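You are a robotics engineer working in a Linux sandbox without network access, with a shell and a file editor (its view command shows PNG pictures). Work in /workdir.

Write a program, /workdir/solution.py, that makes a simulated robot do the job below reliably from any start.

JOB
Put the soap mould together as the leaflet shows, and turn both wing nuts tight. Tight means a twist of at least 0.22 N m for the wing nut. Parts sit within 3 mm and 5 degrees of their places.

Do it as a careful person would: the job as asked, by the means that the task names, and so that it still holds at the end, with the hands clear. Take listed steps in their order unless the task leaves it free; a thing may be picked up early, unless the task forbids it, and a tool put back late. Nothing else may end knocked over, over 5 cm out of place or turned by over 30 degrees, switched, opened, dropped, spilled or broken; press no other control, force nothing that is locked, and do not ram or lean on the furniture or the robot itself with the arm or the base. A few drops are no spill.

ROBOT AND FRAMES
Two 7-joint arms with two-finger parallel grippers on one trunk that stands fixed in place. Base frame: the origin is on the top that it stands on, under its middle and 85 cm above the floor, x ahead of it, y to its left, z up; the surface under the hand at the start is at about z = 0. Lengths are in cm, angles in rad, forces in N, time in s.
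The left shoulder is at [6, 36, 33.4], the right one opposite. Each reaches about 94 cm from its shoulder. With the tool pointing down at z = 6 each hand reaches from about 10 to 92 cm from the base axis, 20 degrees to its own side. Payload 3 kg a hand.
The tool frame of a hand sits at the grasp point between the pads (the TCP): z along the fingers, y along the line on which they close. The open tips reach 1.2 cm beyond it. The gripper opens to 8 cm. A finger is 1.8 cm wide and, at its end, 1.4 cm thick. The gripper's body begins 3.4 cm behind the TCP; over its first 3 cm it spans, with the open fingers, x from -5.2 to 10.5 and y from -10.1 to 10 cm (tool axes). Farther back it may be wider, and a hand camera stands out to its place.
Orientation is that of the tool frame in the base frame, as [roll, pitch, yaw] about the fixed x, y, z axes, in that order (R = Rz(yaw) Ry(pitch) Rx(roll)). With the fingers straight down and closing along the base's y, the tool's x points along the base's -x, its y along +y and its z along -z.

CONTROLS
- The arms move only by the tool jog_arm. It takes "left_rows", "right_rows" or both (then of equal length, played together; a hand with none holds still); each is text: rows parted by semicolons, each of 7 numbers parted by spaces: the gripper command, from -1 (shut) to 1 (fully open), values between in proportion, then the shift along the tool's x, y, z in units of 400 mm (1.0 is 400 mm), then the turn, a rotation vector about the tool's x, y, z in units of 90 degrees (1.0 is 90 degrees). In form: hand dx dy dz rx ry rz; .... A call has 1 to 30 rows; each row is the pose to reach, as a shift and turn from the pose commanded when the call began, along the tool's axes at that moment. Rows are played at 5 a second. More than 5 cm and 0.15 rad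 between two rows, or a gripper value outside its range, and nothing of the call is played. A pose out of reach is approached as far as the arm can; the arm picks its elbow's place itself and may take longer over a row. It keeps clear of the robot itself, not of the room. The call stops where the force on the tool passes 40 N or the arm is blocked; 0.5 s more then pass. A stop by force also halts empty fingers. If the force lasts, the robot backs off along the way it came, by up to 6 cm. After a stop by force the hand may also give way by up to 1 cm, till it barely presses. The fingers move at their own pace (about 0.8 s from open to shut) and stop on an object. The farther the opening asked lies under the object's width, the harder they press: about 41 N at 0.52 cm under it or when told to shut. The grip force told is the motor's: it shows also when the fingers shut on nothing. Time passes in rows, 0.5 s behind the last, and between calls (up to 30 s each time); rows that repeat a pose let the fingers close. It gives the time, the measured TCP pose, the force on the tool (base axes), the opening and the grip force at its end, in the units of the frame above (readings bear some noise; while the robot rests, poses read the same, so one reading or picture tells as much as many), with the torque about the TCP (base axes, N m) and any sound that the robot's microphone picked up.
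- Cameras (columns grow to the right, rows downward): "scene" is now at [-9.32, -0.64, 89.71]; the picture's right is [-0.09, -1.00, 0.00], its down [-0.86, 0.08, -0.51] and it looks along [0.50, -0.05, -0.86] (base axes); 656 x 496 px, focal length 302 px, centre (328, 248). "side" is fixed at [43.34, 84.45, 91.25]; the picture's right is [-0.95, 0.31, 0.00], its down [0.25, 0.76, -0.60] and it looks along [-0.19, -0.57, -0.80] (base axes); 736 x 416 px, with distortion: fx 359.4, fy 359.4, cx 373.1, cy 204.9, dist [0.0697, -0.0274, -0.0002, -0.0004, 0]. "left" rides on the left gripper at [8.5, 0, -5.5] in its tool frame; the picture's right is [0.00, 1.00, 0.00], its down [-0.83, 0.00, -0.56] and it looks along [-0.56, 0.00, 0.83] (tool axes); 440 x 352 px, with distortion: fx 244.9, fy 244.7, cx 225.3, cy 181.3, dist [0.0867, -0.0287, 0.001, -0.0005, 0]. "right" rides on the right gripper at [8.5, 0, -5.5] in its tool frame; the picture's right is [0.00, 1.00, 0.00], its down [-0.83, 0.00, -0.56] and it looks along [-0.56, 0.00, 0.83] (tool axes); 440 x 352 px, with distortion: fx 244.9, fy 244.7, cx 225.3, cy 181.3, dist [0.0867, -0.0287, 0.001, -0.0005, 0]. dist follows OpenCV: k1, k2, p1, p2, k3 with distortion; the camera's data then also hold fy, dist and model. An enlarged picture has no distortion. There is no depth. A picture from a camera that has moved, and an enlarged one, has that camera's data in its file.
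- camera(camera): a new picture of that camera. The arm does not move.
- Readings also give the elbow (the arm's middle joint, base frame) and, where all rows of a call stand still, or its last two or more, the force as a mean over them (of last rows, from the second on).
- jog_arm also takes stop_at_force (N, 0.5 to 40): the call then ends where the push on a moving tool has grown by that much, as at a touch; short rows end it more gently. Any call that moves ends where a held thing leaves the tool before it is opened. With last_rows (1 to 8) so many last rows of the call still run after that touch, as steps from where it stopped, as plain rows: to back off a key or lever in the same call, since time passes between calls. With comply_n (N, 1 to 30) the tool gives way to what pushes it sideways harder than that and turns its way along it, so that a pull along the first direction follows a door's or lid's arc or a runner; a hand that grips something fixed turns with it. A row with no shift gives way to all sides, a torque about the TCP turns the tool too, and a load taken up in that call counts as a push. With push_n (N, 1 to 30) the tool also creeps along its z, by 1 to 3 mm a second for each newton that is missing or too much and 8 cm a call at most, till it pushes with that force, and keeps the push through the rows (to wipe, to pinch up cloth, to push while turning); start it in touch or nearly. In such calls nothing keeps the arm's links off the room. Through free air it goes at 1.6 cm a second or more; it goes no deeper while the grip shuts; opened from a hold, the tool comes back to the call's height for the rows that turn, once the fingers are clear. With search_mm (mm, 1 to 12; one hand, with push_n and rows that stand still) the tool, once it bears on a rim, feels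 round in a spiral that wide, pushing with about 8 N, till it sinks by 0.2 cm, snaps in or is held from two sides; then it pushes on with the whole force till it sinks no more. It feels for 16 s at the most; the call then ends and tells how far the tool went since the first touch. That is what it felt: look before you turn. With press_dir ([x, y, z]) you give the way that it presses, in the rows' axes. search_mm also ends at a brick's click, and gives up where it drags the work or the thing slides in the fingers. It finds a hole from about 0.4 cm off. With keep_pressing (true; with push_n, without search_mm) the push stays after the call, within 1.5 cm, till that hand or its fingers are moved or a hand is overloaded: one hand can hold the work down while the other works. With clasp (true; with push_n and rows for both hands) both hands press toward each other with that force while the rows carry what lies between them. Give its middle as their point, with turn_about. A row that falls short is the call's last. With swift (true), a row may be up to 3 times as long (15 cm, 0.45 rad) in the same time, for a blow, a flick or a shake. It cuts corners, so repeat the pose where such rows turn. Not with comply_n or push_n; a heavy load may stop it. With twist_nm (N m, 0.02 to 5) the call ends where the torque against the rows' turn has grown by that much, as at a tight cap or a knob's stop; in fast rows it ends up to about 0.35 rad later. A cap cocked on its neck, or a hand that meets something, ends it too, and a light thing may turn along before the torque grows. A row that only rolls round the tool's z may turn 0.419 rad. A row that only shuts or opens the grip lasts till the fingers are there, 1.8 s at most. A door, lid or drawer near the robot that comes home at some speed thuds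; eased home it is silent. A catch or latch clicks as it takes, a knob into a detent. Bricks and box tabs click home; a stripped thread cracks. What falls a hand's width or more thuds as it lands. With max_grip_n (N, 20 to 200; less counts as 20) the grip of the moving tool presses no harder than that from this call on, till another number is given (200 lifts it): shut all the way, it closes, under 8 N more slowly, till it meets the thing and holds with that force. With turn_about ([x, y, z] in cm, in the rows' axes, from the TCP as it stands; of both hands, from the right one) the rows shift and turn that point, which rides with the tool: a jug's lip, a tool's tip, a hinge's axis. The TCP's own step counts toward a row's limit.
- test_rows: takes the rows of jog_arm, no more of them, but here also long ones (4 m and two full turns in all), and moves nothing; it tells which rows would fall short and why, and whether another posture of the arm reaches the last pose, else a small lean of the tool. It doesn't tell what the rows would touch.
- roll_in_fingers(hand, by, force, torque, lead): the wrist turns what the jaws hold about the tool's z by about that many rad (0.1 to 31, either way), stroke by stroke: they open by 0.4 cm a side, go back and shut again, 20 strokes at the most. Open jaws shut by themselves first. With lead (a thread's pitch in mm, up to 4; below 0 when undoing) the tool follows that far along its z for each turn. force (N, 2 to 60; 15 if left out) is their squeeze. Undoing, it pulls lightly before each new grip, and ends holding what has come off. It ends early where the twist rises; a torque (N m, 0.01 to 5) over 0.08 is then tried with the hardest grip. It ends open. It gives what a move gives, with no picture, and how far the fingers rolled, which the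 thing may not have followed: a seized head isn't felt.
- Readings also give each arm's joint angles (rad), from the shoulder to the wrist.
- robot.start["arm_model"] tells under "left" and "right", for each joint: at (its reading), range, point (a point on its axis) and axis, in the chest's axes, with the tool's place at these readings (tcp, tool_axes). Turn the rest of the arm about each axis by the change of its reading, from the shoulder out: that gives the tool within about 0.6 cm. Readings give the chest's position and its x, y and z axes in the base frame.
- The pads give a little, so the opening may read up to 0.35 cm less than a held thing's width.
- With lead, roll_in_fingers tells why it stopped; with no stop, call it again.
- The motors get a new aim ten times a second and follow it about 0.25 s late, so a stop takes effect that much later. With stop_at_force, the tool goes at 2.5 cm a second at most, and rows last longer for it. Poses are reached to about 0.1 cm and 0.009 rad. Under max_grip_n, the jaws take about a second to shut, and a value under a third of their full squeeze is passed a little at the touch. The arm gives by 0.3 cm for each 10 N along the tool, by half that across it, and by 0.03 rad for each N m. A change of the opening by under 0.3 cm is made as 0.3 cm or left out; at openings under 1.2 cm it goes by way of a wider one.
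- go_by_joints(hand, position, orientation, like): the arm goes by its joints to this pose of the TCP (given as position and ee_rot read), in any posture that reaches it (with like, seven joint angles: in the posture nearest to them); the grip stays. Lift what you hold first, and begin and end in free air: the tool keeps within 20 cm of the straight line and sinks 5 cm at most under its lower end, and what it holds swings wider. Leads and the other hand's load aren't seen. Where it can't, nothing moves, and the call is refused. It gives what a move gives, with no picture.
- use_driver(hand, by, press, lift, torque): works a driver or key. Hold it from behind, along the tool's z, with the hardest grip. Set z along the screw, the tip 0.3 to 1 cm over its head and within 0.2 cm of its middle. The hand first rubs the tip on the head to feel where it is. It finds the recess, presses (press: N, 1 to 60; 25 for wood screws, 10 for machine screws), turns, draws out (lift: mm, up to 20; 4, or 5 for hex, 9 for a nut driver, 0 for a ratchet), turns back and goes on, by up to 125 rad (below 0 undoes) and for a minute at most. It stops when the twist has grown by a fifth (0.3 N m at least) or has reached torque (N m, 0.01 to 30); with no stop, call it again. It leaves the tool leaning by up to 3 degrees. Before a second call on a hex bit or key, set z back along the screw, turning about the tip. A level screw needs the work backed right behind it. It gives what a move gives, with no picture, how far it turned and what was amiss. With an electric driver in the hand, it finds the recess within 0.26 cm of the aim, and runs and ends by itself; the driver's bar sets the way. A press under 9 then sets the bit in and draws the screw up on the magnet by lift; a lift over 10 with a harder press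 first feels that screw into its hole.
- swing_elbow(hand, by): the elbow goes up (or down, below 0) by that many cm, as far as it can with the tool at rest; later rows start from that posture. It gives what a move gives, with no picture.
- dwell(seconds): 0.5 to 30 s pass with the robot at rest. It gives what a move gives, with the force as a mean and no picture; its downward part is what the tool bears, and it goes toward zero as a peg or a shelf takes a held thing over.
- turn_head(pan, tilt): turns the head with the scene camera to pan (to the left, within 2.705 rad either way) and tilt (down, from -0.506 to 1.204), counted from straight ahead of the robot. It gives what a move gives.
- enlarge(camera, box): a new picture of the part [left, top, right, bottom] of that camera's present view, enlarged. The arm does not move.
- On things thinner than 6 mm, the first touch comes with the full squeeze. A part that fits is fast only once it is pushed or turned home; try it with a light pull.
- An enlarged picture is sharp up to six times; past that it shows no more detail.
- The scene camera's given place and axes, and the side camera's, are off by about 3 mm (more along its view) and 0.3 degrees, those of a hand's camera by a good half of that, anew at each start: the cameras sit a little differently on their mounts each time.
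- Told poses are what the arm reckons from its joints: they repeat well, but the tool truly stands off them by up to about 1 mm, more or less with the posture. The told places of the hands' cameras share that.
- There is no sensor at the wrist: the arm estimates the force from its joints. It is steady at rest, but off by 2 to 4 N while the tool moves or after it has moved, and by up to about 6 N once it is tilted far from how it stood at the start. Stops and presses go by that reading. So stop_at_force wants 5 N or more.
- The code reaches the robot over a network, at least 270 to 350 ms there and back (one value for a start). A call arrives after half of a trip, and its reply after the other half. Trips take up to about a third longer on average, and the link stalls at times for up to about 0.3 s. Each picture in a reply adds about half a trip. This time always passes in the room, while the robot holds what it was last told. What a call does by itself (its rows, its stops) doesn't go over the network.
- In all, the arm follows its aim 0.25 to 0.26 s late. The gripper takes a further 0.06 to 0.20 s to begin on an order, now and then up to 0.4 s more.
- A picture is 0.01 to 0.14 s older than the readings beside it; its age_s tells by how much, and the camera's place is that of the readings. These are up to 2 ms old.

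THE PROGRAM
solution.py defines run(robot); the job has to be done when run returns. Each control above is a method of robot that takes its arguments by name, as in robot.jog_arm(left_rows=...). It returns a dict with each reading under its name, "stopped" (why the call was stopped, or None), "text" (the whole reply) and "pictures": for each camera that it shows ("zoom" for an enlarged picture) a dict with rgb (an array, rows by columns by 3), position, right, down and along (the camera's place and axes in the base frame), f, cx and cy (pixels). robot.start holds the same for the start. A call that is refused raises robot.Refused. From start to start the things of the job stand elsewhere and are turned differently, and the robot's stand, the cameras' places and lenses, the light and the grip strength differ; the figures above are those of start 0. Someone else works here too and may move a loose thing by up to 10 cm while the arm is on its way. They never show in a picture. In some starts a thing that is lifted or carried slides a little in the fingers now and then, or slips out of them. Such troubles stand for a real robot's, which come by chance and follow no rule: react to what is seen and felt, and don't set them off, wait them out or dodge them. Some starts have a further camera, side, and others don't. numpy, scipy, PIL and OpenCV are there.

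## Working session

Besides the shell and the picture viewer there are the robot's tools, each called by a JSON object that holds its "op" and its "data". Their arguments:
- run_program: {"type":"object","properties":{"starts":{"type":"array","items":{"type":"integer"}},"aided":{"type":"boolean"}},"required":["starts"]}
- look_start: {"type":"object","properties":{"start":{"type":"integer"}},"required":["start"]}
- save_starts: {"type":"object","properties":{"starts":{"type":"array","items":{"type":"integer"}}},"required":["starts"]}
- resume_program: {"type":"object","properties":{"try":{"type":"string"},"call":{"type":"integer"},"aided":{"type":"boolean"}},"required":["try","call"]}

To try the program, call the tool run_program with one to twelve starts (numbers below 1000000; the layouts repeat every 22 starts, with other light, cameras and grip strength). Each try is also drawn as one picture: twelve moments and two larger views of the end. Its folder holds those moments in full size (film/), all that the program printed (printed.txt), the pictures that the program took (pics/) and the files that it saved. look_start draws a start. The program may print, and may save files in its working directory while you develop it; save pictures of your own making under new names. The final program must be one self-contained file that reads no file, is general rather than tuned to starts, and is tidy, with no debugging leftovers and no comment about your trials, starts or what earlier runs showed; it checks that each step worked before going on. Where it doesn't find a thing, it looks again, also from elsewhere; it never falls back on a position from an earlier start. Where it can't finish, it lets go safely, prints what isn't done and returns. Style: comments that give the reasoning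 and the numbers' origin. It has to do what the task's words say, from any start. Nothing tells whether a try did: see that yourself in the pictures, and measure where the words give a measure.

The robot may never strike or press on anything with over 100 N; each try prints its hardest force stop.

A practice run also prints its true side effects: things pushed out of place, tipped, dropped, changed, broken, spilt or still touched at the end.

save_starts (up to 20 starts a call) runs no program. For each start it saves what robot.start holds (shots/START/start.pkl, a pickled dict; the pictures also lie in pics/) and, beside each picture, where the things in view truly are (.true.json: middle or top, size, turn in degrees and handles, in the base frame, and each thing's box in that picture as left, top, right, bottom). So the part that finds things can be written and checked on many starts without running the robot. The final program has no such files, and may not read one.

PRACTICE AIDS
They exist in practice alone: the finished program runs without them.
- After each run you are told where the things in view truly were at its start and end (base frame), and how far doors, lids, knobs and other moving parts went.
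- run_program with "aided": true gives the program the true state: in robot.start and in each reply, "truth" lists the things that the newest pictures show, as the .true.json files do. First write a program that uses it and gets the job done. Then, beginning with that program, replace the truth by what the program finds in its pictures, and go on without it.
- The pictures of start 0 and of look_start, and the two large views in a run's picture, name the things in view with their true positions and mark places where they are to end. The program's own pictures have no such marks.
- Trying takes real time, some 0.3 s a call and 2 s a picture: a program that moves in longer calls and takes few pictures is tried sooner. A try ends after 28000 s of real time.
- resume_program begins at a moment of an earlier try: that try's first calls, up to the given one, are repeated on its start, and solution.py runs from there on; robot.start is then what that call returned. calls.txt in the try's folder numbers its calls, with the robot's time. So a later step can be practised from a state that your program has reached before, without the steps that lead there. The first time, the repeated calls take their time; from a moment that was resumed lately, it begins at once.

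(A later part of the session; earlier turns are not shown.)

```bash
cd /workdir && wc -l dev/src/*.py && cat dev/src/00_head.py dev/src/10_geometry.py dev/src/20_shapes.py dev/src/25_bench.py
```

```text
    9 dev/src/00_head.py
   73 dev/src/10_geometry.py
  187 dev/src/20_shapes.py
   85 dev/src/25_bench.py
  159 dev/src/30_vision.py
  191 dev/src/35_search.py
  104 dev/src/40_chain.py
  191 dev/src/50_arm.py
  119 dev/src/55_eyes.py
  137 dev/src/60_plans.py
  124 dev/src/70_hands.py
  141 dev/src/80_job.py
 1520 total
"""Puts the soap mould together and tightens its two wing nuts."""

import collections
import functools
import itertools

import cv2
import numpy as np
from scipy.spatial.transform import Rotation


# ----------------------------------------------------------------------------
# Poses: 4 x 4 matrices, lengths in cm
# ----------------------------------------------------------------------------

X, Y, Z = np.eye(3)
DEG = np.pi / 180


def pose(position=(0, 0, 0), axes=np.eye(3)):
    matrix = np.eye(4)
    matrix[:3, :3], matrix[:3, 3] = axes, position
    return matrix


def shift(x=0.0, y=0.0, z=0.0):
    return pose((x, y, z))


def turn(axis, angle=1.0):
    return pose(axes=cv2.Rodrigues(np.asarray(axis, float) * angle)[0])


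def inv(matrix):
    return pose(-matrix[:3, :3].T @ matrix[:3, 3], matrix[:3, :3].T)


def carry(matrix, points):
    """The points as they lie once `matrix` has moved them."""
    return np.asarray(points, float) @ matrix[:3, :3].T + matrix[:3, 3]


def unit(vectors):
    return vectors / np.maximum(np.linalg.norm(vectors, axis=-1, keepdims=True), 1e-9)


def step_of(matrix):
    """A pose as six numbers: its shift and its rotation vector."""
    return np.r_[matrix[:3, 3], Rotation.from_matrix(matrix[:3, :3]).as_rotvec()]


def from_step(step):
    return pose(step[:3], cv2.Rodrigues(np.asarray(step[3:], float))[0])


def gap(a, b):
    """Distance and angle between two poses."""
    step = step_of(inv(a) @ b)
    return np.linalg.norm(step[:3]), np.linalg.norm(step[3:])


def between(a, b, share):
    return a @ from_step(step_of(inv(a) @ b) * share)


def lifted(matrix, height):
    return shift(z=height) @ matrix


def tool_pose(position, closing, pointing):
    """The tool with its fingers along `pointing`, closing along `closing`."""
    y, z = unit(np.asarray(closing, float)), unit(np.asarray(pointing, float))
    return pose(position, np.c_[np.cross(y, z), y, z])


def from_above(position, yaw, tilt=0.0):
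    """The tool pointing down. At no yaw its camera is on the robot's side; tilt raises the camera."""
    return pose(position) @ turn(Z, yaw) @ turn(Y, np.pi + tilt)


def yaw_of(matrix):
    return np.arctan2(matrix[1, 0], matrix[0, 0])
# ----------------------------------------------------------------------------
# Shapes
# ----------------------------------------------------------------------------

def box(xs, ys, zs):
    """A box, as the matrix that maps the cube from -1 to 1 onto it."""
    low, high = np.array([sorted(xs), sorted(ys), sorted(zs)], float).T
    return pose((low + high) / 2, np.diag((high - low) / 2))


def post(x, y, radius, height):
    """Four boxes that make an eight-sided post round a cylinder."""
    arm = box((-radius, radius), (-0.42 * radius, 0.42 * radius), (0, height))
    return [shift(x, y) @ turn(Z, k * np.pi / 4) @ arm for k in range(4)]


def clearance(moving, fixed, far=4.0):
    """For each set of boxes in `moving`, its least gap to the boxes `fixed`, at most `far`.

    Two boxes are apart by at least the widest gap along a face's normal or across
    two of their edges (the separating axis theorem).
    """
    boxes = moving.reshape(-1, 4, 4)
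    spans = [np.abs(each[:, :3, :3]).sum(2) for each in (boxes, fixed)]
    rough = np.abs(boxes[:, None, :3, 3] - fixed[:, :3, 3]) - spans[0][:, None] - spans[1]
    mine, theirs = np.nonzero(rough.max(2) < far)
    a, b = (each[:, :3, :3].transpose(0, 2, 1) for each in (boxes[mine], fixed[theirs]))
    across = np.cross(unit(a)[:, :, None], unit(b)[:, None]).reshape(-1, 9, 3) + 1e-6 * Z
    ways = unit(np.concatenate([a, b, across], 1))
    offset = (boxes[mine, :3, 3] - fixed[theirs, :3, 3])[..., None]
    extent = np.abs(ways @ np.concatenate([a, b], 1).transpose(0, 2, 1)).sum(2)
    gaps = np.full(len(boxes), float(far))
    np.minimum.at(gaps, mine, (np.abs(ways @ offset)[..., 0] - extent).max(1))
    return gaps.reshape(moving.shape[:-2]).min(-1)


def prism(outline, axis, low, high):
    """A convex outline drawn out along an axis, as the corners of its two ends."""
    return np.array([np.insert(np.array(outline, float), axis, end, axis=1) for end in (low, high)])


def slab(xs, ys, zs):
    return prism([(xs[0], ys[0]), (xs[1], ys[0]), (xs[1], ys[1]), (xs[0], ys[1])], 2, *zs)


def rod(radius, low, high, y=0.0):
    angles = np.arange(24) * np.pi / 12
    return prism(np.c_[radius * np.cos(angles), y + radius * np.sin(angles)], 2, low, high)


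def spread(length, spacing):
    """Shares of a length, about `spacing` apart and clear of its ends."""
    count = max(1, round(length / spacing))
    return (np.arange(count) + 0.5) / count


class Shape:
    """A thing made of convex prisms, with points sown along its edges and over its faces."""

    def __init__(self, prisms, spacing, holes=(), boxes=None):
        self.corners = np.concatenate([each.reshape(-1, 3) for each in prisms])
        self.low, self.high = self.corners.min(0), self.corners.max(0)
        self.middle = (self.low + self.high) / 2
        self.size = np.linalg.norm(self.high - self.low)
        self.boxes = np.array([box(*zip(self.low, self.high))] if boxes is None else boxes)
        planes = [self._planes(each) for each in prisms]
        self.planes = np.concatenate(planes)
        self.firsts = np.cumsum([0] + [len(each) for each in planes[:-1]])

        edges = np.concatenate([self._edges(each, spacing) for each in prisms])
        points, ways, faces, smooth = edges[:, :3], edges[:, 3:6], edges[:, 6:9], edges[:, 12] > 0
        # Where prisms join flush there is no edge: the material fills half the way round, or all.
        angles = (np.arange(24)[:, None, None] + 0.5) * np.pi / 12
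        ring = points + 0.02 * (np.cos(angles) * faces + np.sin(angles) * np.cross(ways, faces))
        filled = self.holds(ring).sum(0)
        keep = np.where(smooth, filled < 14, (np.abs(filled - 12) > 1) & (filled < 23))
        edges[filled > 13, 6:12] = 0  # a hollow edge is never an outline
        rims = [self._edges(each, spacing) for each in holes]
        rims = [np.c_[rim[:, :6], np.zeros((len(rim), 7))][rim[:, 12] == 0] for rim in rims]
        edges = np.concatenate([edges[keep]] + rims)
        self.points, self.ways, self.smooth = edges[:, :3], edges[:, 3:6], edges[:, 12] > 0
        self.faces = edges[:, 6:12].reshape(-1, 2, 3)

        spots = np.concatenate([self._spots(each, plane, 2 * spacing) for each, plane in zip(prisms, planes)])
        self.spots = spots[~self.holds(spots)]

    @staticmethod
    def _planes(corners):
        """Outward normals and offsets: first of the sides, then of the two ends."""
        axis = unit(corners[1, 0] - corners[0, 0])
        normals = np.r_[unit(np.cross(np.roll(corners[0], -1, 0) - corners[0], axis)), [-axis, axis]]
        anchors = np.r_[corners[0], corners[:, 0]]
        normals *= np.sign(((anchors - corners.mean((0, 1))) * normals).sum(1))[:, None]
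        return np.c_[normals, -(normals * anchors).sum(1)]

    @classmethod
    def _edges(cls, corners, spacing):
        """Rows of: point, way, the normals of the two faces, whether it only stands for a curve."""
        normals, count = cls._planes(corners)[:, :3], corners.shape[1]
        lines = [(corners[0, k], corners[1, k], k, (k - 1) % count, count > 12) for k in range(count)]
        lines += [(corners[end, k], corners[end, (k + 1) % count], k, count + end, False)
                  for k in range(count) for end in (0, 1)]
        return np.array([np.r_[a + share * (b - a), unit(b - a), normals[one], normals[other], smooth]
                         for a, b, one, other, smooth in lines if count > 12 or np.linalg.norm(b - a) > 0.3
                         for share in spread(np.linalg.norm(b - a), spacing)])

    @staticmethod
    def _spots(corners, planes, spacing):
        """Points just off the faces."""
        count = corners.shape[1]
        spots = [end.mean(0) + share * (corner - end.mean(0)) + 0.01 * plane[:3]
                 for end, plane in zip(corners, planes[count:])
                 for corner in end[::1 + count // 8] for share in (0.3, 0.65)]
        for k in range(0, count, 1 + count // 12):
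            along, up = corners[0, (k + 1) % count] - corners[0, k], corners[1, k] - corners[0, k]
            spots += [corners[0, k] + a * along + b * up + 0.01 * planes[k, :3]
                      for a in spread(np.linalg.norm(along), spacing) for b in spread(np.linalg.norm(up), spacing)]
        return np.array(spots)

    def holds(self, points):
        depth = points @ self.planes[:, :3].T + self.planes[:, 3]
        return (np.maximum.reduceat(depth, self.firsts, axis=-1) < 0).any(-1)

    def hides(self, points, eye):
        """Which points the shape hides from an eye, all in its own frame."""
        points = points + 0.03 * unit(eye - points)
        start = points @ self.planes[:, :3].T + self.planes[:, 3]
        rate = (eye - points) @ self.planes[:, :3].T + 1e-12
        share = -start / rate
        enter = np.maximum.reduceat(np.where(rate < 0, share, 0), self.firsts, axis=-1)
        leave = np.minimum.reduceat(np.where(rate > 0, share, 1), self.firsts, axis=-1)
        return (np.maximum(enter, 0) < np.minimum(leave, 1)).any(-1)


def board(length, thickness, height, notches, upward):
    """A board standing on z = 0 along x; `notches` gives the middle and width of each."""
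    depth, bevel = 2.25, 0.2
    stops = [-length / 2] + [x + side * width / 2 for x, width in notches for side in (-1, 1)] + [length / 2]
    outlines = [[(-length / 2, 0), (length / 2, 0), (length / 2, height - depth), (-length / 2, height - depth)]]
    for left, right in zip(stops[::2], stops[1::2]):
        outlines.append([(left, height - depth), (right, height - depth)]
                        + ([(right, height - bevel), (right - bevel, height)] if right < stops[-1] else [(right, height)])
                        + ([(left + bevel, height), (left, height - bevel)] if left > stops[0] else [(left, height)]))
    return Shape([prism([(x, z if upward else height - z) for x, z in outline], 1, -thickness / 2, thickness / 2)
                  for outline in outlines], 0.5)


# The kit, as measured in enlarged pictures. Every part stands on z = 0 as it does in the mould.
THIN, THICK = 0.52, 1.32  # widths of the notches and grooves: 0.12 over the boards
BOARD_TOP, GROOVE_FLOOR, BASE_TOP, MOULD_TOP = 0.9, 2.1, 2.7, 7.1
SIDE_X, END_Y, CELL_Y, STUD_Y = 5.8, 8.9, 4.25, 11.45
STUD_TOP, THREAD_TOP, BLOCK_TOP, PITCH = 9.6, 8.7, 8.1, 0.1

CELL_NOTCHES = [(-CELL_Y, THIN), (0, THIN), (CELL_Y, THIN)]
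WING = np.array([(0.74, 0.25), (1.87, 0.7), (2.07, 1.9), (1.42, 2.07), (0.7, 1.23)])
SHAPES = {
    "side": board(21, 1.2, 5, [(-END_Y, THICK), *CELL_NOTCHES, (END_Y, THICK)], True),
    "long divider": board(16.3, 0.4, 5, CELL_NOTCHES, True),
    "end": board(15, 1.2, 4.4, [(-SIDE_X, THICK), (SIDE_X, THICK)], False),
    "cross divider": board(15, 0.4, 4.4, [(-SIDE_X, THICK), (0, THIN), (SIDE_X, THICK)], False),
    "clamp block": Shape([slab((-1.8, 1.8), (-1.3, 1.3), (0, 5.4)), slab((1.8, 3.1), (-1.3, 1.3), (4.4, 5.4))],
                         0.3, holes=[rod(0.39, 0, 5.4)],
                         boxes=[box((-1.8, 1.8), (-1.3, 1.3), (0, 5.4)), box((1.8, 3.1), (-1.3, 1.3), (4.4, 5.4))]),
    "wing nut": Shape([rod(0.8, 0, 1.2), prism(WING, 1, -0.16, 0.16), prism(WING * (-1, 1), 1, -0.16, 0.16)],
                      0.17, holes=[rod(0.35, 0, 1.2)],
                      boxes=[box((-0.8, 0.8), (-0.8, 0.8), (0, 1.2)), box((-2.07, 2.07), (-0.18, 0.18), (0.4, 2.05))]),
}


def base_shape():
    """The base with its grooves and studs. Its frame, on the table under the base's middle with
    y through the studs and x away from the robot, is the frame of the mould."""
    strips = [(-8, -SIDE_X - THICK / 2, 0), (-SIDE_X - THICK / 2, -SIDE_X + THICK / 2, 10.56),
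              (-SIDE_X + THICK / 2, -THIN / 2, 0)]
    strips += [(-THIN / 2, THIN / 2, 8.21)] + [(-high, -low, groove) for low, high, groove in strips]
    prisms = [slab((-8, 8), (-13.4, 13.4), (BOARD_TOP, GROOVE_FLOOR))]
    for low, high, groove in strips:
        prisms += [slab((low, high), ys, (GROOVE_FLOOR, BASE_TOP))
                   for ys in ([(-13.4, -groove), (groove, 13.4)] if groove else [(-13.4, 13.4)])]
    prisms += [rod(0.3, BASE_TOP, STUD_TOP, y) for y in (-STUD_Y, STUD_Y)]
    studs = [box((-0.3, 0.3), (y - 0.3, y + 0.3), (BASE_TOP, STUD_TOP)) for y in (-STUD_Y, STUD_Y)]
    return Shape(prisms, 0.6, boxes=[box((-8, 8), (-13.4, 13.4), (0, BASE_TOP))] + studs)


BASE = base_shape()


# ----------------------------------------------------------------------------
# What takes up room
# ----------------------------------------------------------------------------

# In the frame of the mould: the board that the base is cleated to, and the bars of its two racks.
BOARD = box((-16.7, 9.8), (-30.2, 27.8), (0, BOARD_TOP))
FIXTURE = np.array(
    [BOARD, box((-9.1, 9.1), (-9.2, 9.2), (0, 2.3)), box((-4.8, 4.8), (-14.5, 14.5), (0, 2.3))]
    + [box((x - 0.7, x + 0.7), (16.2, 27.2), (0, 2.4)) for x in (-9.95, 3.05)]
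    + [box((x - 0.7, x + 0.7), (-29.8, -15.2), (0, 2.4)) for x in (-4.6, 1.7)])
# The slots of the racks, where the boards are kept standing.
SLOTS = [(kind, shift(x, y, 1.2)) for x, slots in (
    (-3.42, [("side", 17.73), ("long divider", 21.66), ("side", 25.58)]),
    (-1.44, [("end", -16.89), ("end", -20.19), ("cross divider", -23.11), ("cross divider", -25.81),
             ("cross divider", -28.52)])) for kind, y in slots]
# What stands round the board, each with about 0.5 cm to spare.
SURROUNDINGS = np.array([
    box((-4.8, 7.5), (-47, -35.6), (0, 17.1)), box((-3.1, 5.7), (-47, -36.6), (0, 21.7)),   # flaker, its crank and its drawer
    box((-12.5, -4), (-45, -39.4), (0, 16)), box((-7, -4), (-45, -37.5), (0, 5.5)),
    box((0.5, 40), (28, 75), (0, 7)), box((4, 40), (28, 75), (0, 14)),  # leaflet, leaning back
    box((7.5, 40), (28, 75), (0, 20)), box((10.5, 40), (28, 75), (0, 32)),
    box((10.9, 22), (13, 22), (0, 24.5)), box((18.5, 40), (-8, 28), (0, 26.5)),  # spray bottles
    box((11.5, 40), (-47, 28), (0, 7)), box((-25, 1), (38, 75), (0, 8)),  # small things
    box((30, 40), (-90, 90), (0, 70))])  # wall
# In the robot's frame: the table, and the mast of the head.
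STAND = np.array([box((-20, 80), (-100, 100), (-9, 0)),
                  box((-6, 5.8), (-5.8, 5.8), (0, 5)), box((-16, 3.5), (-4, 4), (0, 100))])
OPEN_AIR = np.array([30.0, 0, 30])  # between the arms and over the board: room to turn the hand

# The hand in the tool's frame: body, cable box, camera and its stalk, wrist.
CAMERA = pose((8.5, 0, -5.5), unit(np.array([(0, 1, 0), (-0.83, 0, -0.56), (-0.56, 0, 0.83)])).T)
HAND = [box((-2.3, 2.3), (-10.3, 10.3), (-11, -3.3)), box((-5.5, -2), (-2.1, 2.1), (-8.3, -4)),
        CAMERA @ box((-2.2, 2.2), (-1.75, 1.75), (-2.5, 0.4)), box((2, 8), (-1.5, 1.5), (-10.5, -6.5)),
        box((-3, 3), (-9.5, 9.5), (-17, -11)), box((-5, 5), (-5, 5), (-29, -11))]
# A finger, from its pad outward. Behind the pad its back slopes out by 0.75 cm for each cm.
FINGER = np.array([box((-0.9, 0.9), (0, 1.4), (-2, 1.2)), box((-1.1, 1.1), (0, 2.7), (-3.3, -2)),
                   pose((0, 1.3, -1.2), [(1, 0, 0), (0, 0.7, -0.6), (0, 0, 0.8)])])


def hand_boxes(opening):
    """The six boxes of the fingers, then those of the rest of the hand."""
    finger = shift(y=opening / 2) @ FINGER
    return np.concatenate([finger, turn(Z, np.pi) @ finger, HAND])


class Part:
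    """One part of the kit and where it was last known to be."""

    def __init__(self, kind, where):
        self.kind, self.shape, self.pose = kind, SHAPES[kind], where
        self.seat = None  # its place in the mould, once it is there

    @property
    def boxes(self):
        return self.pose @ self.shape.boxes

    @property
    def middle(self):
        return carry(self.pose, self.shape.middle)


class Bench:
    """The mould's frame and the parts found so far."""

    def __init__(self):
        self.frame = None
        self.parts = []
        self.stand = STAND

    def boxes(self, without=()):
        if self.frame is None:
            # Until the base is found, keep above everything that could stand on the table.
            return np.concatenate([self.stand, [box((10, 80), (-75, 75), (0, 27))]])
        return np.concatenate([self.stand, self.frame @ np.concatenate([FIXTURE, SURROUNDINGS, BASE.boxes])]
                              + [part.boxes for part in self.parts if part not in without])

    def hiders(self, without=()):
        return [(BASE, self.frame)] + [(part.shape, part.pose) for part in self.parts if part not in without]

    def floor(self, points):
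        """Height of the board or the table at some points."""
        inside = np.abs(carry(np.linalg.inv(self.frame @ BOARD), points)[..., :2]).max(-1) < 1
        return np.where(inside, BOARD_TOP, 0.0)
```

```bash
cd /workdir && cat dev/src/40_chain.py dev/src/50_arm.py dev/src/55_eyes.py
```

```text
# ----------------------------------------------------------------------------
# The arm's joints
# ----------------------------------------------------------------------------

class Chain:
    """Kinematics of one arm, from the model that the robot gives."""

    def __init__(self, start, side):
        model = start["arm_model"][side]
        chest = pose(start["chest position"], np.array(start["chest axes"]).T)
        self.at = np.array(model["at"])
        self.low, self.high = np.array(model["range"]).T
        self.points = carry(chest, model["point"])
        self.axes = unit(np.array(model["axis"]) @ chest[:3, :3].T)
        self.tool = chest @ pose(model["tcp"], np.array(model["tool_axes"]).T)
        self.shoulder = self.points[0]
        # The joints that roll (1, 3, 5, 7) count the other way round on one arm.
        self.sense = np.sign(self.axes[0, 2])

    def forward(self, joints):
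        """Tool poses, joint points and joint axes for rows of joint angles."""
        joints = np.atleast_2d(joints)
        axes, origin = np.tile(np.eye(3), (len(joints), 1, 1)), np.zeros((len(joints), 3))
        points, lines = [], []
        for point, axis, angle in zip(self.points, self.axes, (joints - self.at).T):
            points.append(axes @ point + origin)
            lines.append(axes @ axis)
            cross = np.cross(np.eye(3), axis)
            axes = axes @ (np.eye(3) + np.sin(angle)[:, None, None] * cross
                           + (1 - np.cos(angle))[:, None, None] * (cross @ cross))
            origin = points[-1] - axes @ point
        tools = np.tile(np.eye(4), (len(joints), 1, 1))
        tools[:, :3, :3] = axes @ self.tool[:3, :3]
        tools[:, :3, 3] = axes @ self.tool[:3, 3] + origin
        return tools, np.stack(points, 1), np.stack(lines, 1)

    def solve(self, target, joints, rounds=25, hold_third=False):
        """Damped least squares from each row of `joints`; tells which arrived."""
        joints = np.array(np.atleast_2d(joints), float)
        arm = 30.0  # cm that weigh as much as one rad
        for _ in range(rounds):
            tools, points, lines = self.forward(joints)
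            twist = Rotation.from_matrix(target[:3, :3] @ tools[:, :3, :3].transpose(0, 2, 1))
            miss = np.c_[(target[:3, 3] - tools[:, :3, 3]) / arm, twist.as_rotvec()]
            arrived = np.abs(miss).max(1) < 2e-3
            if arrived.all():
                break
            slopes = np.concatenate([np.cross(lines, tools[:, None, :3, 3] - points) / arm, lines], 2)
            if hold_third:
                slopes[:, 2] = 0
            normal = slopes.transpose(0, 2, 1) @ slopes + 1e-3 * np.eye(6)
            change = (slopes @ np.linalg.solve(normal, miss[..., None]))[..., 0]
            change /= np.maximum(1, np.abs(change).max(1, keepdims=True) / 0.5)
            joints = joints + change
            joints[:, :6] = np.clip(joints[:, :6], self.low[:6], self.high[:6])
        joints[:, 6] = (joints[:, 6] - self.mid[6] + np.pi) % (2 * np.pi) + self.mid[6] - np.pi
        return joints, arrived

    def limbs(self, joints):
        """Boxes round the upper arm and the forearm. Both bulge along a joint's axis."""
        _, points, lines = self.forward(joints)
        boxes = np.tile(np.eye(4), (len(points), 2, 1, 1))
        for limb, (first, last, hinge) in enumerate([(1, 3, 1), (3, 5, 5)]):
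            span = points[:, last] - points[:, first]
            third = unit(np.cross(span, lines[:, hinge]))
            boxes[:, limb, :3] = np.stack([span / 2 + 6 * unit(span), 12 * unit(np.cross(third, span)),
                                           7 * third, points[:, first] + span / 2], 2)
        return boxes

    @property
    def mid(self):
        return (self.low + self.high) / 2

    def room(self, joints):
        """How far the tightest joint is from its stop."""
        return np.minimum(joints - self.low, self.high - joints).min(-1)

    def strain(self, joints):
        """Low for a plain posture: elbow up, no joint near its stop, and neither
        shoulder nor wrist so straight that two of their axes line up."""
        joints = np.atleast_2d(joints)
        near = np.maximum(0, 0.5 - np.minimum(joints - self.low, self.high - joints))
        return (8 * (near ** 2).sum(1) + 0.5 * joints[:, 2] ** 2 + 0.05 * joints[:, 4] ** 2
                + 2 * np.maximum(0, 0.25 - np.abs(joints[:, 1]))
                + 2 * np.maximum(0, 0.35 - np.abs(joints[:, 5])))

    def postures(self, target):
        """Joint angles that reach a tool pose, the plainest first."""
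        wrist = carry(target, (0, 0, -20)) - self.shoulder
        bearing = np.arctan2(wrist[1], wrist[0]) * self.sense
        seeds = [(bearing - 0.7 * third, 0.4, third, 2.1, fifth, 0.9, self.mid[6])
                 for third in (0, -0.4, 0.4, -0.9, 0.9) for fifth in (0, -1.5, 1.5)]
        seeds = np.array(seeds)
        # Spin the last joint first so that the search begins near the right roll.
        tools = self.forward(seeds)[0]
        spin = np.arctan2(tools[:, :3, 1] @ target[:3, 0] - tools[:, :3, 0] @ target[:3, 1],
                          tools[:, :3, 0] @ target[:3, 0] + tools[:, :3, 1] @ target[:3, 1])
        seeds[:, 6] += spin * np.sign(self.axes[6] @ self.tool[:3, 2])
        joints, arrived = self.solve(target, seeds, hold_third=True)
        joints = joints[arrived & (self.room(joints) > 0.12)]
        joints = joints[np.sort(np.unique(joints.round(1), axis=0, return_index=True)[1])]
        return joints[np.argsort(self.strain(joints))]
# ----------------------------------------------------------------------------
# Moving an arm
# ----------------------------------------------------------------------------

class Setback(Exception):
    """A step did not work out; the job goes on from a fresh look."""


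class Arm:
    """One arm, its gripper and its camera."""

    def __init__(self, robot, side, readings, bench):
        self.robot, self.side, self.readings, self.bench = robot, side, readings, bench
        self.chain = Chain(robot.start, side)
        self.other, self.trail = None, []
        # Rows count from the commanded pose, which no reading gives.
        self.aim = self.pose
        self.opening = float(np.clip(self.width, 0, 8))
        # The part in the fingers, how it was taken, and its pose in the tool's frame.
        self.held, self.grasp, self.hold = None, None, None
        # How the camera truly sits against where it is said to be, and how it sees the base's wood.
        self.mount, self.wood = np.eye(4), None
        x, y, _ = self.chain.shoulder
        self.column = np.array([box((x - 17, x), (y - 10, y + 10), (0, 10)), *post(x, y, 8, 10), *post(x, y, 6.5, 25)])
        bench.stand = np.concatenate([bench.stand, self.column])

    def read(self, name):
        return np.array(self.readings[f"{self.side}_{name}"], float)

    @property
    def pose(self):
        return pose(self.read("position"), Rotation.from_euler("xyz", self.read("ee_rot")).as_matrix())

    @property
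    def joints(self):
        return self.read("joint angles")

    @property
    def width(self):
        return float(self.read("gripper_width"))

    # Room

    def boxes(self):
        """The hand and what it holds, in the tool's frame."""
        hand = hand_boxes(self.width)
        return np.concatenate([hand, self.hold @ self.held.shape.boxes]) if self.held else hand

    def obstacles(self):
        """What the hand has to keep off. The other arm counts as it stands now."""
        other = self.other
        return np.concatenate([self.bench.boxes((self.held, other.held)),
                               other.chain.limbs(other.joints)[0], other.pose @ other.boxes()])

    def forearm_room(self, joints):
        fixed = self.bench.boxes((self.held, self.other.held))
        not_own = ~(fixed[:, None] == self.column).all((2, 3)).any(1)
        return clearance(self.chain.limbs(joints)[:, 1:], fixed[not_own])

    def above(self, tool, least):
        """The lowest pose, at least so far above this one, at which the hand is in free air."""
        poses = np.array([lifted(tool, height) for height in least + np.arange(12)])
        room = clearance(poses[:, None] @ self.boxes(), self.bench.boxes((self.held,)))
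        return poses[np.minimum(room, 1.5).argmax()]

    def posture(self, target, near=None):
        """The best joint angles for a pose and what they cost, or (None, inf)."""
        joints = self.chain.postures(target)
        joints = joints[self.forearm_room(joints) > 1.5] if len(joints) else joints
        if not len(joints):
            return None, np.inf
        cost = self.chain.strain(joints)
        if near is not None:
            cost += 0.15 * np.abs(joints - near).sum(1)
        return joints[cost.argmin()], cost.min()

    # Straight moves

    def play(self, poses, **options):
        """One call of jog_arm through these tool poses; returns why it stopped, if it did."""
        steps = [step_of(inv(self.aim) @ row) / np.repeat([40, np.pi / 2], 3) for row in poses]
        rows = "; ".join(" ".join(f"{n:.5f}" for n in (self.opening / 4 - 1, *step)) for step in steps)
        reply = self.robot.jog_arm(**{f"{self.side}_rows": rows}, **options)
        self.readings.update(reply)
        distance, angle = gap(poses[-1], self.pose)
        if reply["stopped"] or "push_n" in options or distance > 0.6 or angle > 0.1:
            way = poses[-1][:3, 3] - self.aim[:3, 3]
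            if "row's line" in str(reply["stopped"]) and np.linalg.norm(way) > 0.05:
                share = (self.pose[:3, 3] - self.aim[:3, 3]) @ way / (way @ way)
                self.aim = between(self.aim, poses[-1], share)
            else:
                self.aim = self.pose
            if not reply["stopped"] and "push_n" not in options:
                return "the arm fell short"
        else:
            self.aim = poses[-1]
        return reply["stopped"]

    def line(self, target, stride=3.0, **options):
        """Straight to a pose. A row may be 5 cm and 0.15 rad long."""
        start = self.aim
        distance, angle = gap(start, target)
        count = int(max(1, np.ceil(distance / stride), np.ceil(angle / 0.12)))
        poses = [between(start, target, (k + 1) / count) for k in range(count)] + [target]
        for first in range(0, len(poses), 30):
            stopped = self.play(poses[first:first + 30], **options)
            if stopped:
                return stopped
        return None

    def grip(self, opening):
        self.opening = float(np.clip(opening, 0, 8))
        self.play([self.aim] * 2)

    # Moves by the joints

    def route(self, target, joints):
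        """Stops on a clear way to a posture, or None. Between stops the joints turn evenly."""
        boxes, obstacles = self.boxes(), self.obstacles()
        shares = np.linspace(0, 1, 25)[:, None]
        # 1.5 cm of room all the way, unless the way begins or ends nearer to something.
        least = min(1.5, clearance(np.array([self.pose, target])[:, None] @ boxes, obstacles).min() - 0.3)

        def clear(a, b):
            path = a + shares * (b - a)
            tools = self.chain.forward(path)[0]
            gaps = clearance(tools[:, None] @ boxes, obstacles)
            sinks = min(tools[0, 2, 3], tools[-1, 2, 3]) - tools[:, 2, 3].min()
            strays = np.linalg.norm(tools[:, :3, 3] - (1 - shares) * tools[0, :3, 3] - shares * tools[-1, :3, 3], axis=1)
            return gaps.min() > least and sinks < 4 and strays.max() < 18 and self.forearm_room(path).min() > 1

        def stop_at(position, like):
            """The tool turned as it is in a posture, but at another place."""
            moved = pose(position, self.chain.forward(like)[0][0, :3, :3])
            found, arrived = self.chain.solve(moved, like)
            return [(moved, found[0])] if arrived[0] and np.abs(found[0] - like).max() < 1.2 else []

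        def ways_out(end, like):
            """Places from which an end is reached without turning: above it, or toward the open middle."""
            inward = OPEN_AIR - end[:3, 3]
            moves = [5 * Z, 12 * Z, 24 * Z, 0.3 * inward, 0.6 * inward, inward]
            return [(0, [])] + [(np.linalg.norm(move), [stop]) for move in moves
                                for stop in stop_at(end[:3, 3] + move, like) if clear(like, stop[1])]

        if clear(self.joints, joints):
            return [(target, joints)]
        exits, back = ways_out(self.pose, self.joints), [(self.pose, self.joints)]
        for stop in self.trail[:-6:-1]:  # out of a tight corner, the way in may be the only one
            if not clear(back[-1][1], stop[1]):
                break
            back.append(stop)
            exits.append((20 * len(back), back[1:]))
        # Joints swing the hand in an arc; more legs hold it nearer to the straight line.
        ways = itertools.product(exits, ways_out(target, joints), (1, 2, 3))
        for (_, leave), (_, arrive), legs in sorted(ways, key=lambda way: way[0][0] + way[1][0] + 8 * way[2]):
            first, last = (leave or back[:1])[-1], (arrive or [(target, joints)])[0]
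            middle = [stop for share in np.arange(1, legs) / legs for stop in stop_at(
                (first[0] + share * (last[0] - first[0]))[:3, 3], first[1] + share * (last[1] - first[1]))]
            if all(clear(a[1], b[1]) for a, b in zip([first] + middle, middle + [last])):
                return leave + middle + arrive + [(target, joints)]
        return None

    def travel(self, target, joints=None):
        """Through free air to a pose."""
        if joints is None:
            joints = self.posture(target, self.joints)[0]
        stops = None if joints is None else self.route(target, joints)
        if stops is None:
            raise Setback(f"the {self.side} arm has no clear way")
        for stop, like in stops:
            self.trail.append((self.pose, self.joints))
            try:
                reply = self.robot.go_by_joints(
                    hand=self.side, position=stop[:3, 3].tolist(), like=like.tolist(),
                    orientation=Rotation.from_matrix(stop[:3, :3]).as_euler("xyz").tolist())
            except self.robot.Refused as refusal:
                raise Setback(f"the {self.side} arm could not go: {refusal}") from refusal
            self.readings.update(reply)
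            if reply["stopped"] or gap(stop, self.pose)[0] > 1:
                self.aim = self.pose
                raise Setback(f"the {self.side} arm was stopped on its way: {reply['stopped']}")
            self.aim = stop

    def park(self):
        """Out to its own side, high over the table and out of the other arm's way."""
        x, y, _ = self.chain.shoulder
        spot = from_above((x + 26, y + 26 * np.sign(y), 42), 0)
        if gap(spot, self.pose)[0] > 1:
            self.travel(spot)


# ----------------------------------------------------------------------------
# Looking
# ----------------------------------------------------------------------------

def zoom(arm, cut):
    return arm.robot.enlarge(camera=arm.side, box=np.round(cut).astype(int).tolist())["pictures"]["zoom"]


def as_picture(arm, shot):
    return Picture(shot, arm.mount, arm.pose @ hand_boxes(arm.width)[:6], arm.wood)


def snap(arm, points=None):
    """A picture of the arm's camera, enlarged so that it just takes in the points."""
    lens = arm.robot.start["pictures"][arm.side]
    size = np.array(lens["rgb"].shape[1::-1], float)
    middle, half = size / 2, size / 2
    if points is not None:
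        local = carry(inv(arm.pose @ CAMERA), points)
        pixels = np.clip(lens["f"] * local[:, :2] / np.maximum(local[:, 2:], 1) + (lens["cx"], lens["cy"]), 0, size)
        half = size / 2 * max((np.ptp(pixels, axis=0) / size).max(), 1 / 6)  # sharp up to six times
        middle = np.clip((pixels.min(0) + pixels.max(0)) / 2, half, size - half)
    return as_picture(arm, zoom(arm, np.r_[middle - half, middle + half]))


def mosaic(arm):
    """The camera's whole view at twice its detail, put together from four enlarged pictures."""
    lens = arm.robot.start["pictures"][arm.side]
    size = np.array(lens["rgb"].shape[1::-1])
    whole = {"rgb": np.zeros((*2 * size[::-1], 3), np.uint8), "f": 2 * lens["f"], "cx": 2 * lens["cx"], "cy": 2 * lens["cy"]}
    for corner in itertools.product((0, 0.48), repeat=2):
        tile = zoom(arm, np.r_[size * corner, size * np.add(corner, 0.52)])
        ratio = whole["f"] / tile["f"]
        origin = [whole[name] - 0.5 - ratio * (tile[name] - 0.5) for name in ("cx", "cy")]
        cv2.warpAffine(np.ascontiguousarray(tile["rgb"]), np.c_[ratio * np.eye(2), origin], (2 * size).tolist(),
                       whole["rgb"], cv2.INTER_LINEAR, cv2.BORDER_TRANSPARENT)
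    return as_picture(arm, {**tile, **whole})


def around(point, radius):
    return point + radius * np.r_[np.eye(3), -np.eye(3)]


def go_look(arm, point, radius, unlike=(), yaw=None):
    """Brings the camera to a thing of that radius, to see it from another side than the eyes `unlike`."""
    arm.other.park()
    distance = 16 + radius  # the fingers, 10 cm ahead of the camera, stay well clear of it
    leeway = min(0.4, 0.7 - radius / distance)
    options = []
    for heading, tilt, aside in itertools.product(
            np.arange(12) * 30 * DEG if yaw is None else [yaw], (0, 17 * DEG, 34 * DEG), (0, -leeway, leeway)):
        tool = from_above((0, 0, 0), heading, tilt)
        # The point lies a little above the picture's middle, clear of the fingers.
        tool[:3, 3] = point - carry(tool @ CAMERA, distance * unit(np.array([aside, -0.1, 1])))
        eye = carry(tool, CAMERA[:3, 3])
        parted = min([np.arccos(np.clip(unit(eye - point) @ unit(seen - point), -1, 1)) for seen in unlike] + [9])
        options.append((3 * max(0, 40 * DEG - parted) + 0.2 * abs(aside) + tilt ** 2 + 0.1 * gap(tool, arm.aim)[1], tool, eye))
    tools = np.array([tool for _, tool, _ in options])
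    room = clearance(tools[:, None] @ arm.boxes(), arm.obstacles())
    ranked = []
    for (cost, tool, eye), free in zip(options, room):
        if free > 2:
            hidden = sum(shape.hides(carry(inv(where), around(point, 0.8)), carry(inv(where), eye)).mean()
                         for shape, where in arm.bench.hiders()[1:]
                         if np.linalg.norm(carry(where, shape.middle) - point) > 1.5)
            ranked.append((cost + 2 * hidden + 0.3 * (4 - free), tool))
    ranked.sort(key=lambda option: option[0])
    best = (np.inf, None, None)
    for cost, tool in ranked:
        if cost + 0.3 > best[0]:
            break
        joints, strain = arm.posture(tool, arm.joints)
        if cost + strain < best[0] and arm.route(tool, joints):
            best = (cost + strain, tool, joints)
    if best[1] is None:
        raise Setback(f"the {arm.side} camera cannot get there")
    arm.travel(*best[1:])


def close_ups(arms, point, radius):
    """Two pictures of a place from different sides, by the first arm that gets there."""
    for arm in arms:
        pictures = []
        try:
            for _ in range(2):
                go_look(arm, point, radius, [picture.eye for picture in pictures])
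                pictures.append(snap(arm, around(point, radius + 1.5)))
            return pictures
        except Setback:
            continue
    raise Setback("no camera gets there")


def overlook(arm, eye, yaw=0.0):
    """Brings the camera to a place, looking straight down."""
    arm.other.park()
    tool = from_above((0, 0, 0), yaw, np.arcsin(-CAMERA[0, 2]))
    tool[:3, 3] = eye - carry(tool, CAMERA[:3, 3])
    arm.travel(tool)


def calibrate(arm, earlier=()):
    """Measures the base, and how the camera sits on the hand, by looking from three sides."""
    bench, pictures = arm.bench, list(earlier)
    for yaw in (0, -90 * DEG, 90 * DEG, 45 * DEG, -45 * DEG):
        if len(pictures) < 3 + len(earlier):
            try:
                go_look(arm, carry(bench.frame, BASE_TOP * Z), 14, yaw=yaw)
            except Setback:
                continue
            pictures.append(snap(arm, carry(bench.frame, BASE.corners * (1.15, 1.1, 0.3))))
    if len(pictures) < 2:
        raise Setback(f"the {arm.side} camera does not get a view of the base")
    bench.frame, arm.mount = fit_base(bench.frame, pictures, bench.hiders()[1:])
    for picture in pictures:
        picture.camera = picture.told @ arm.mount
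    arm.wood = np.median([wood_hue(picture, bench.frame) for picture in pictures], 0)
```

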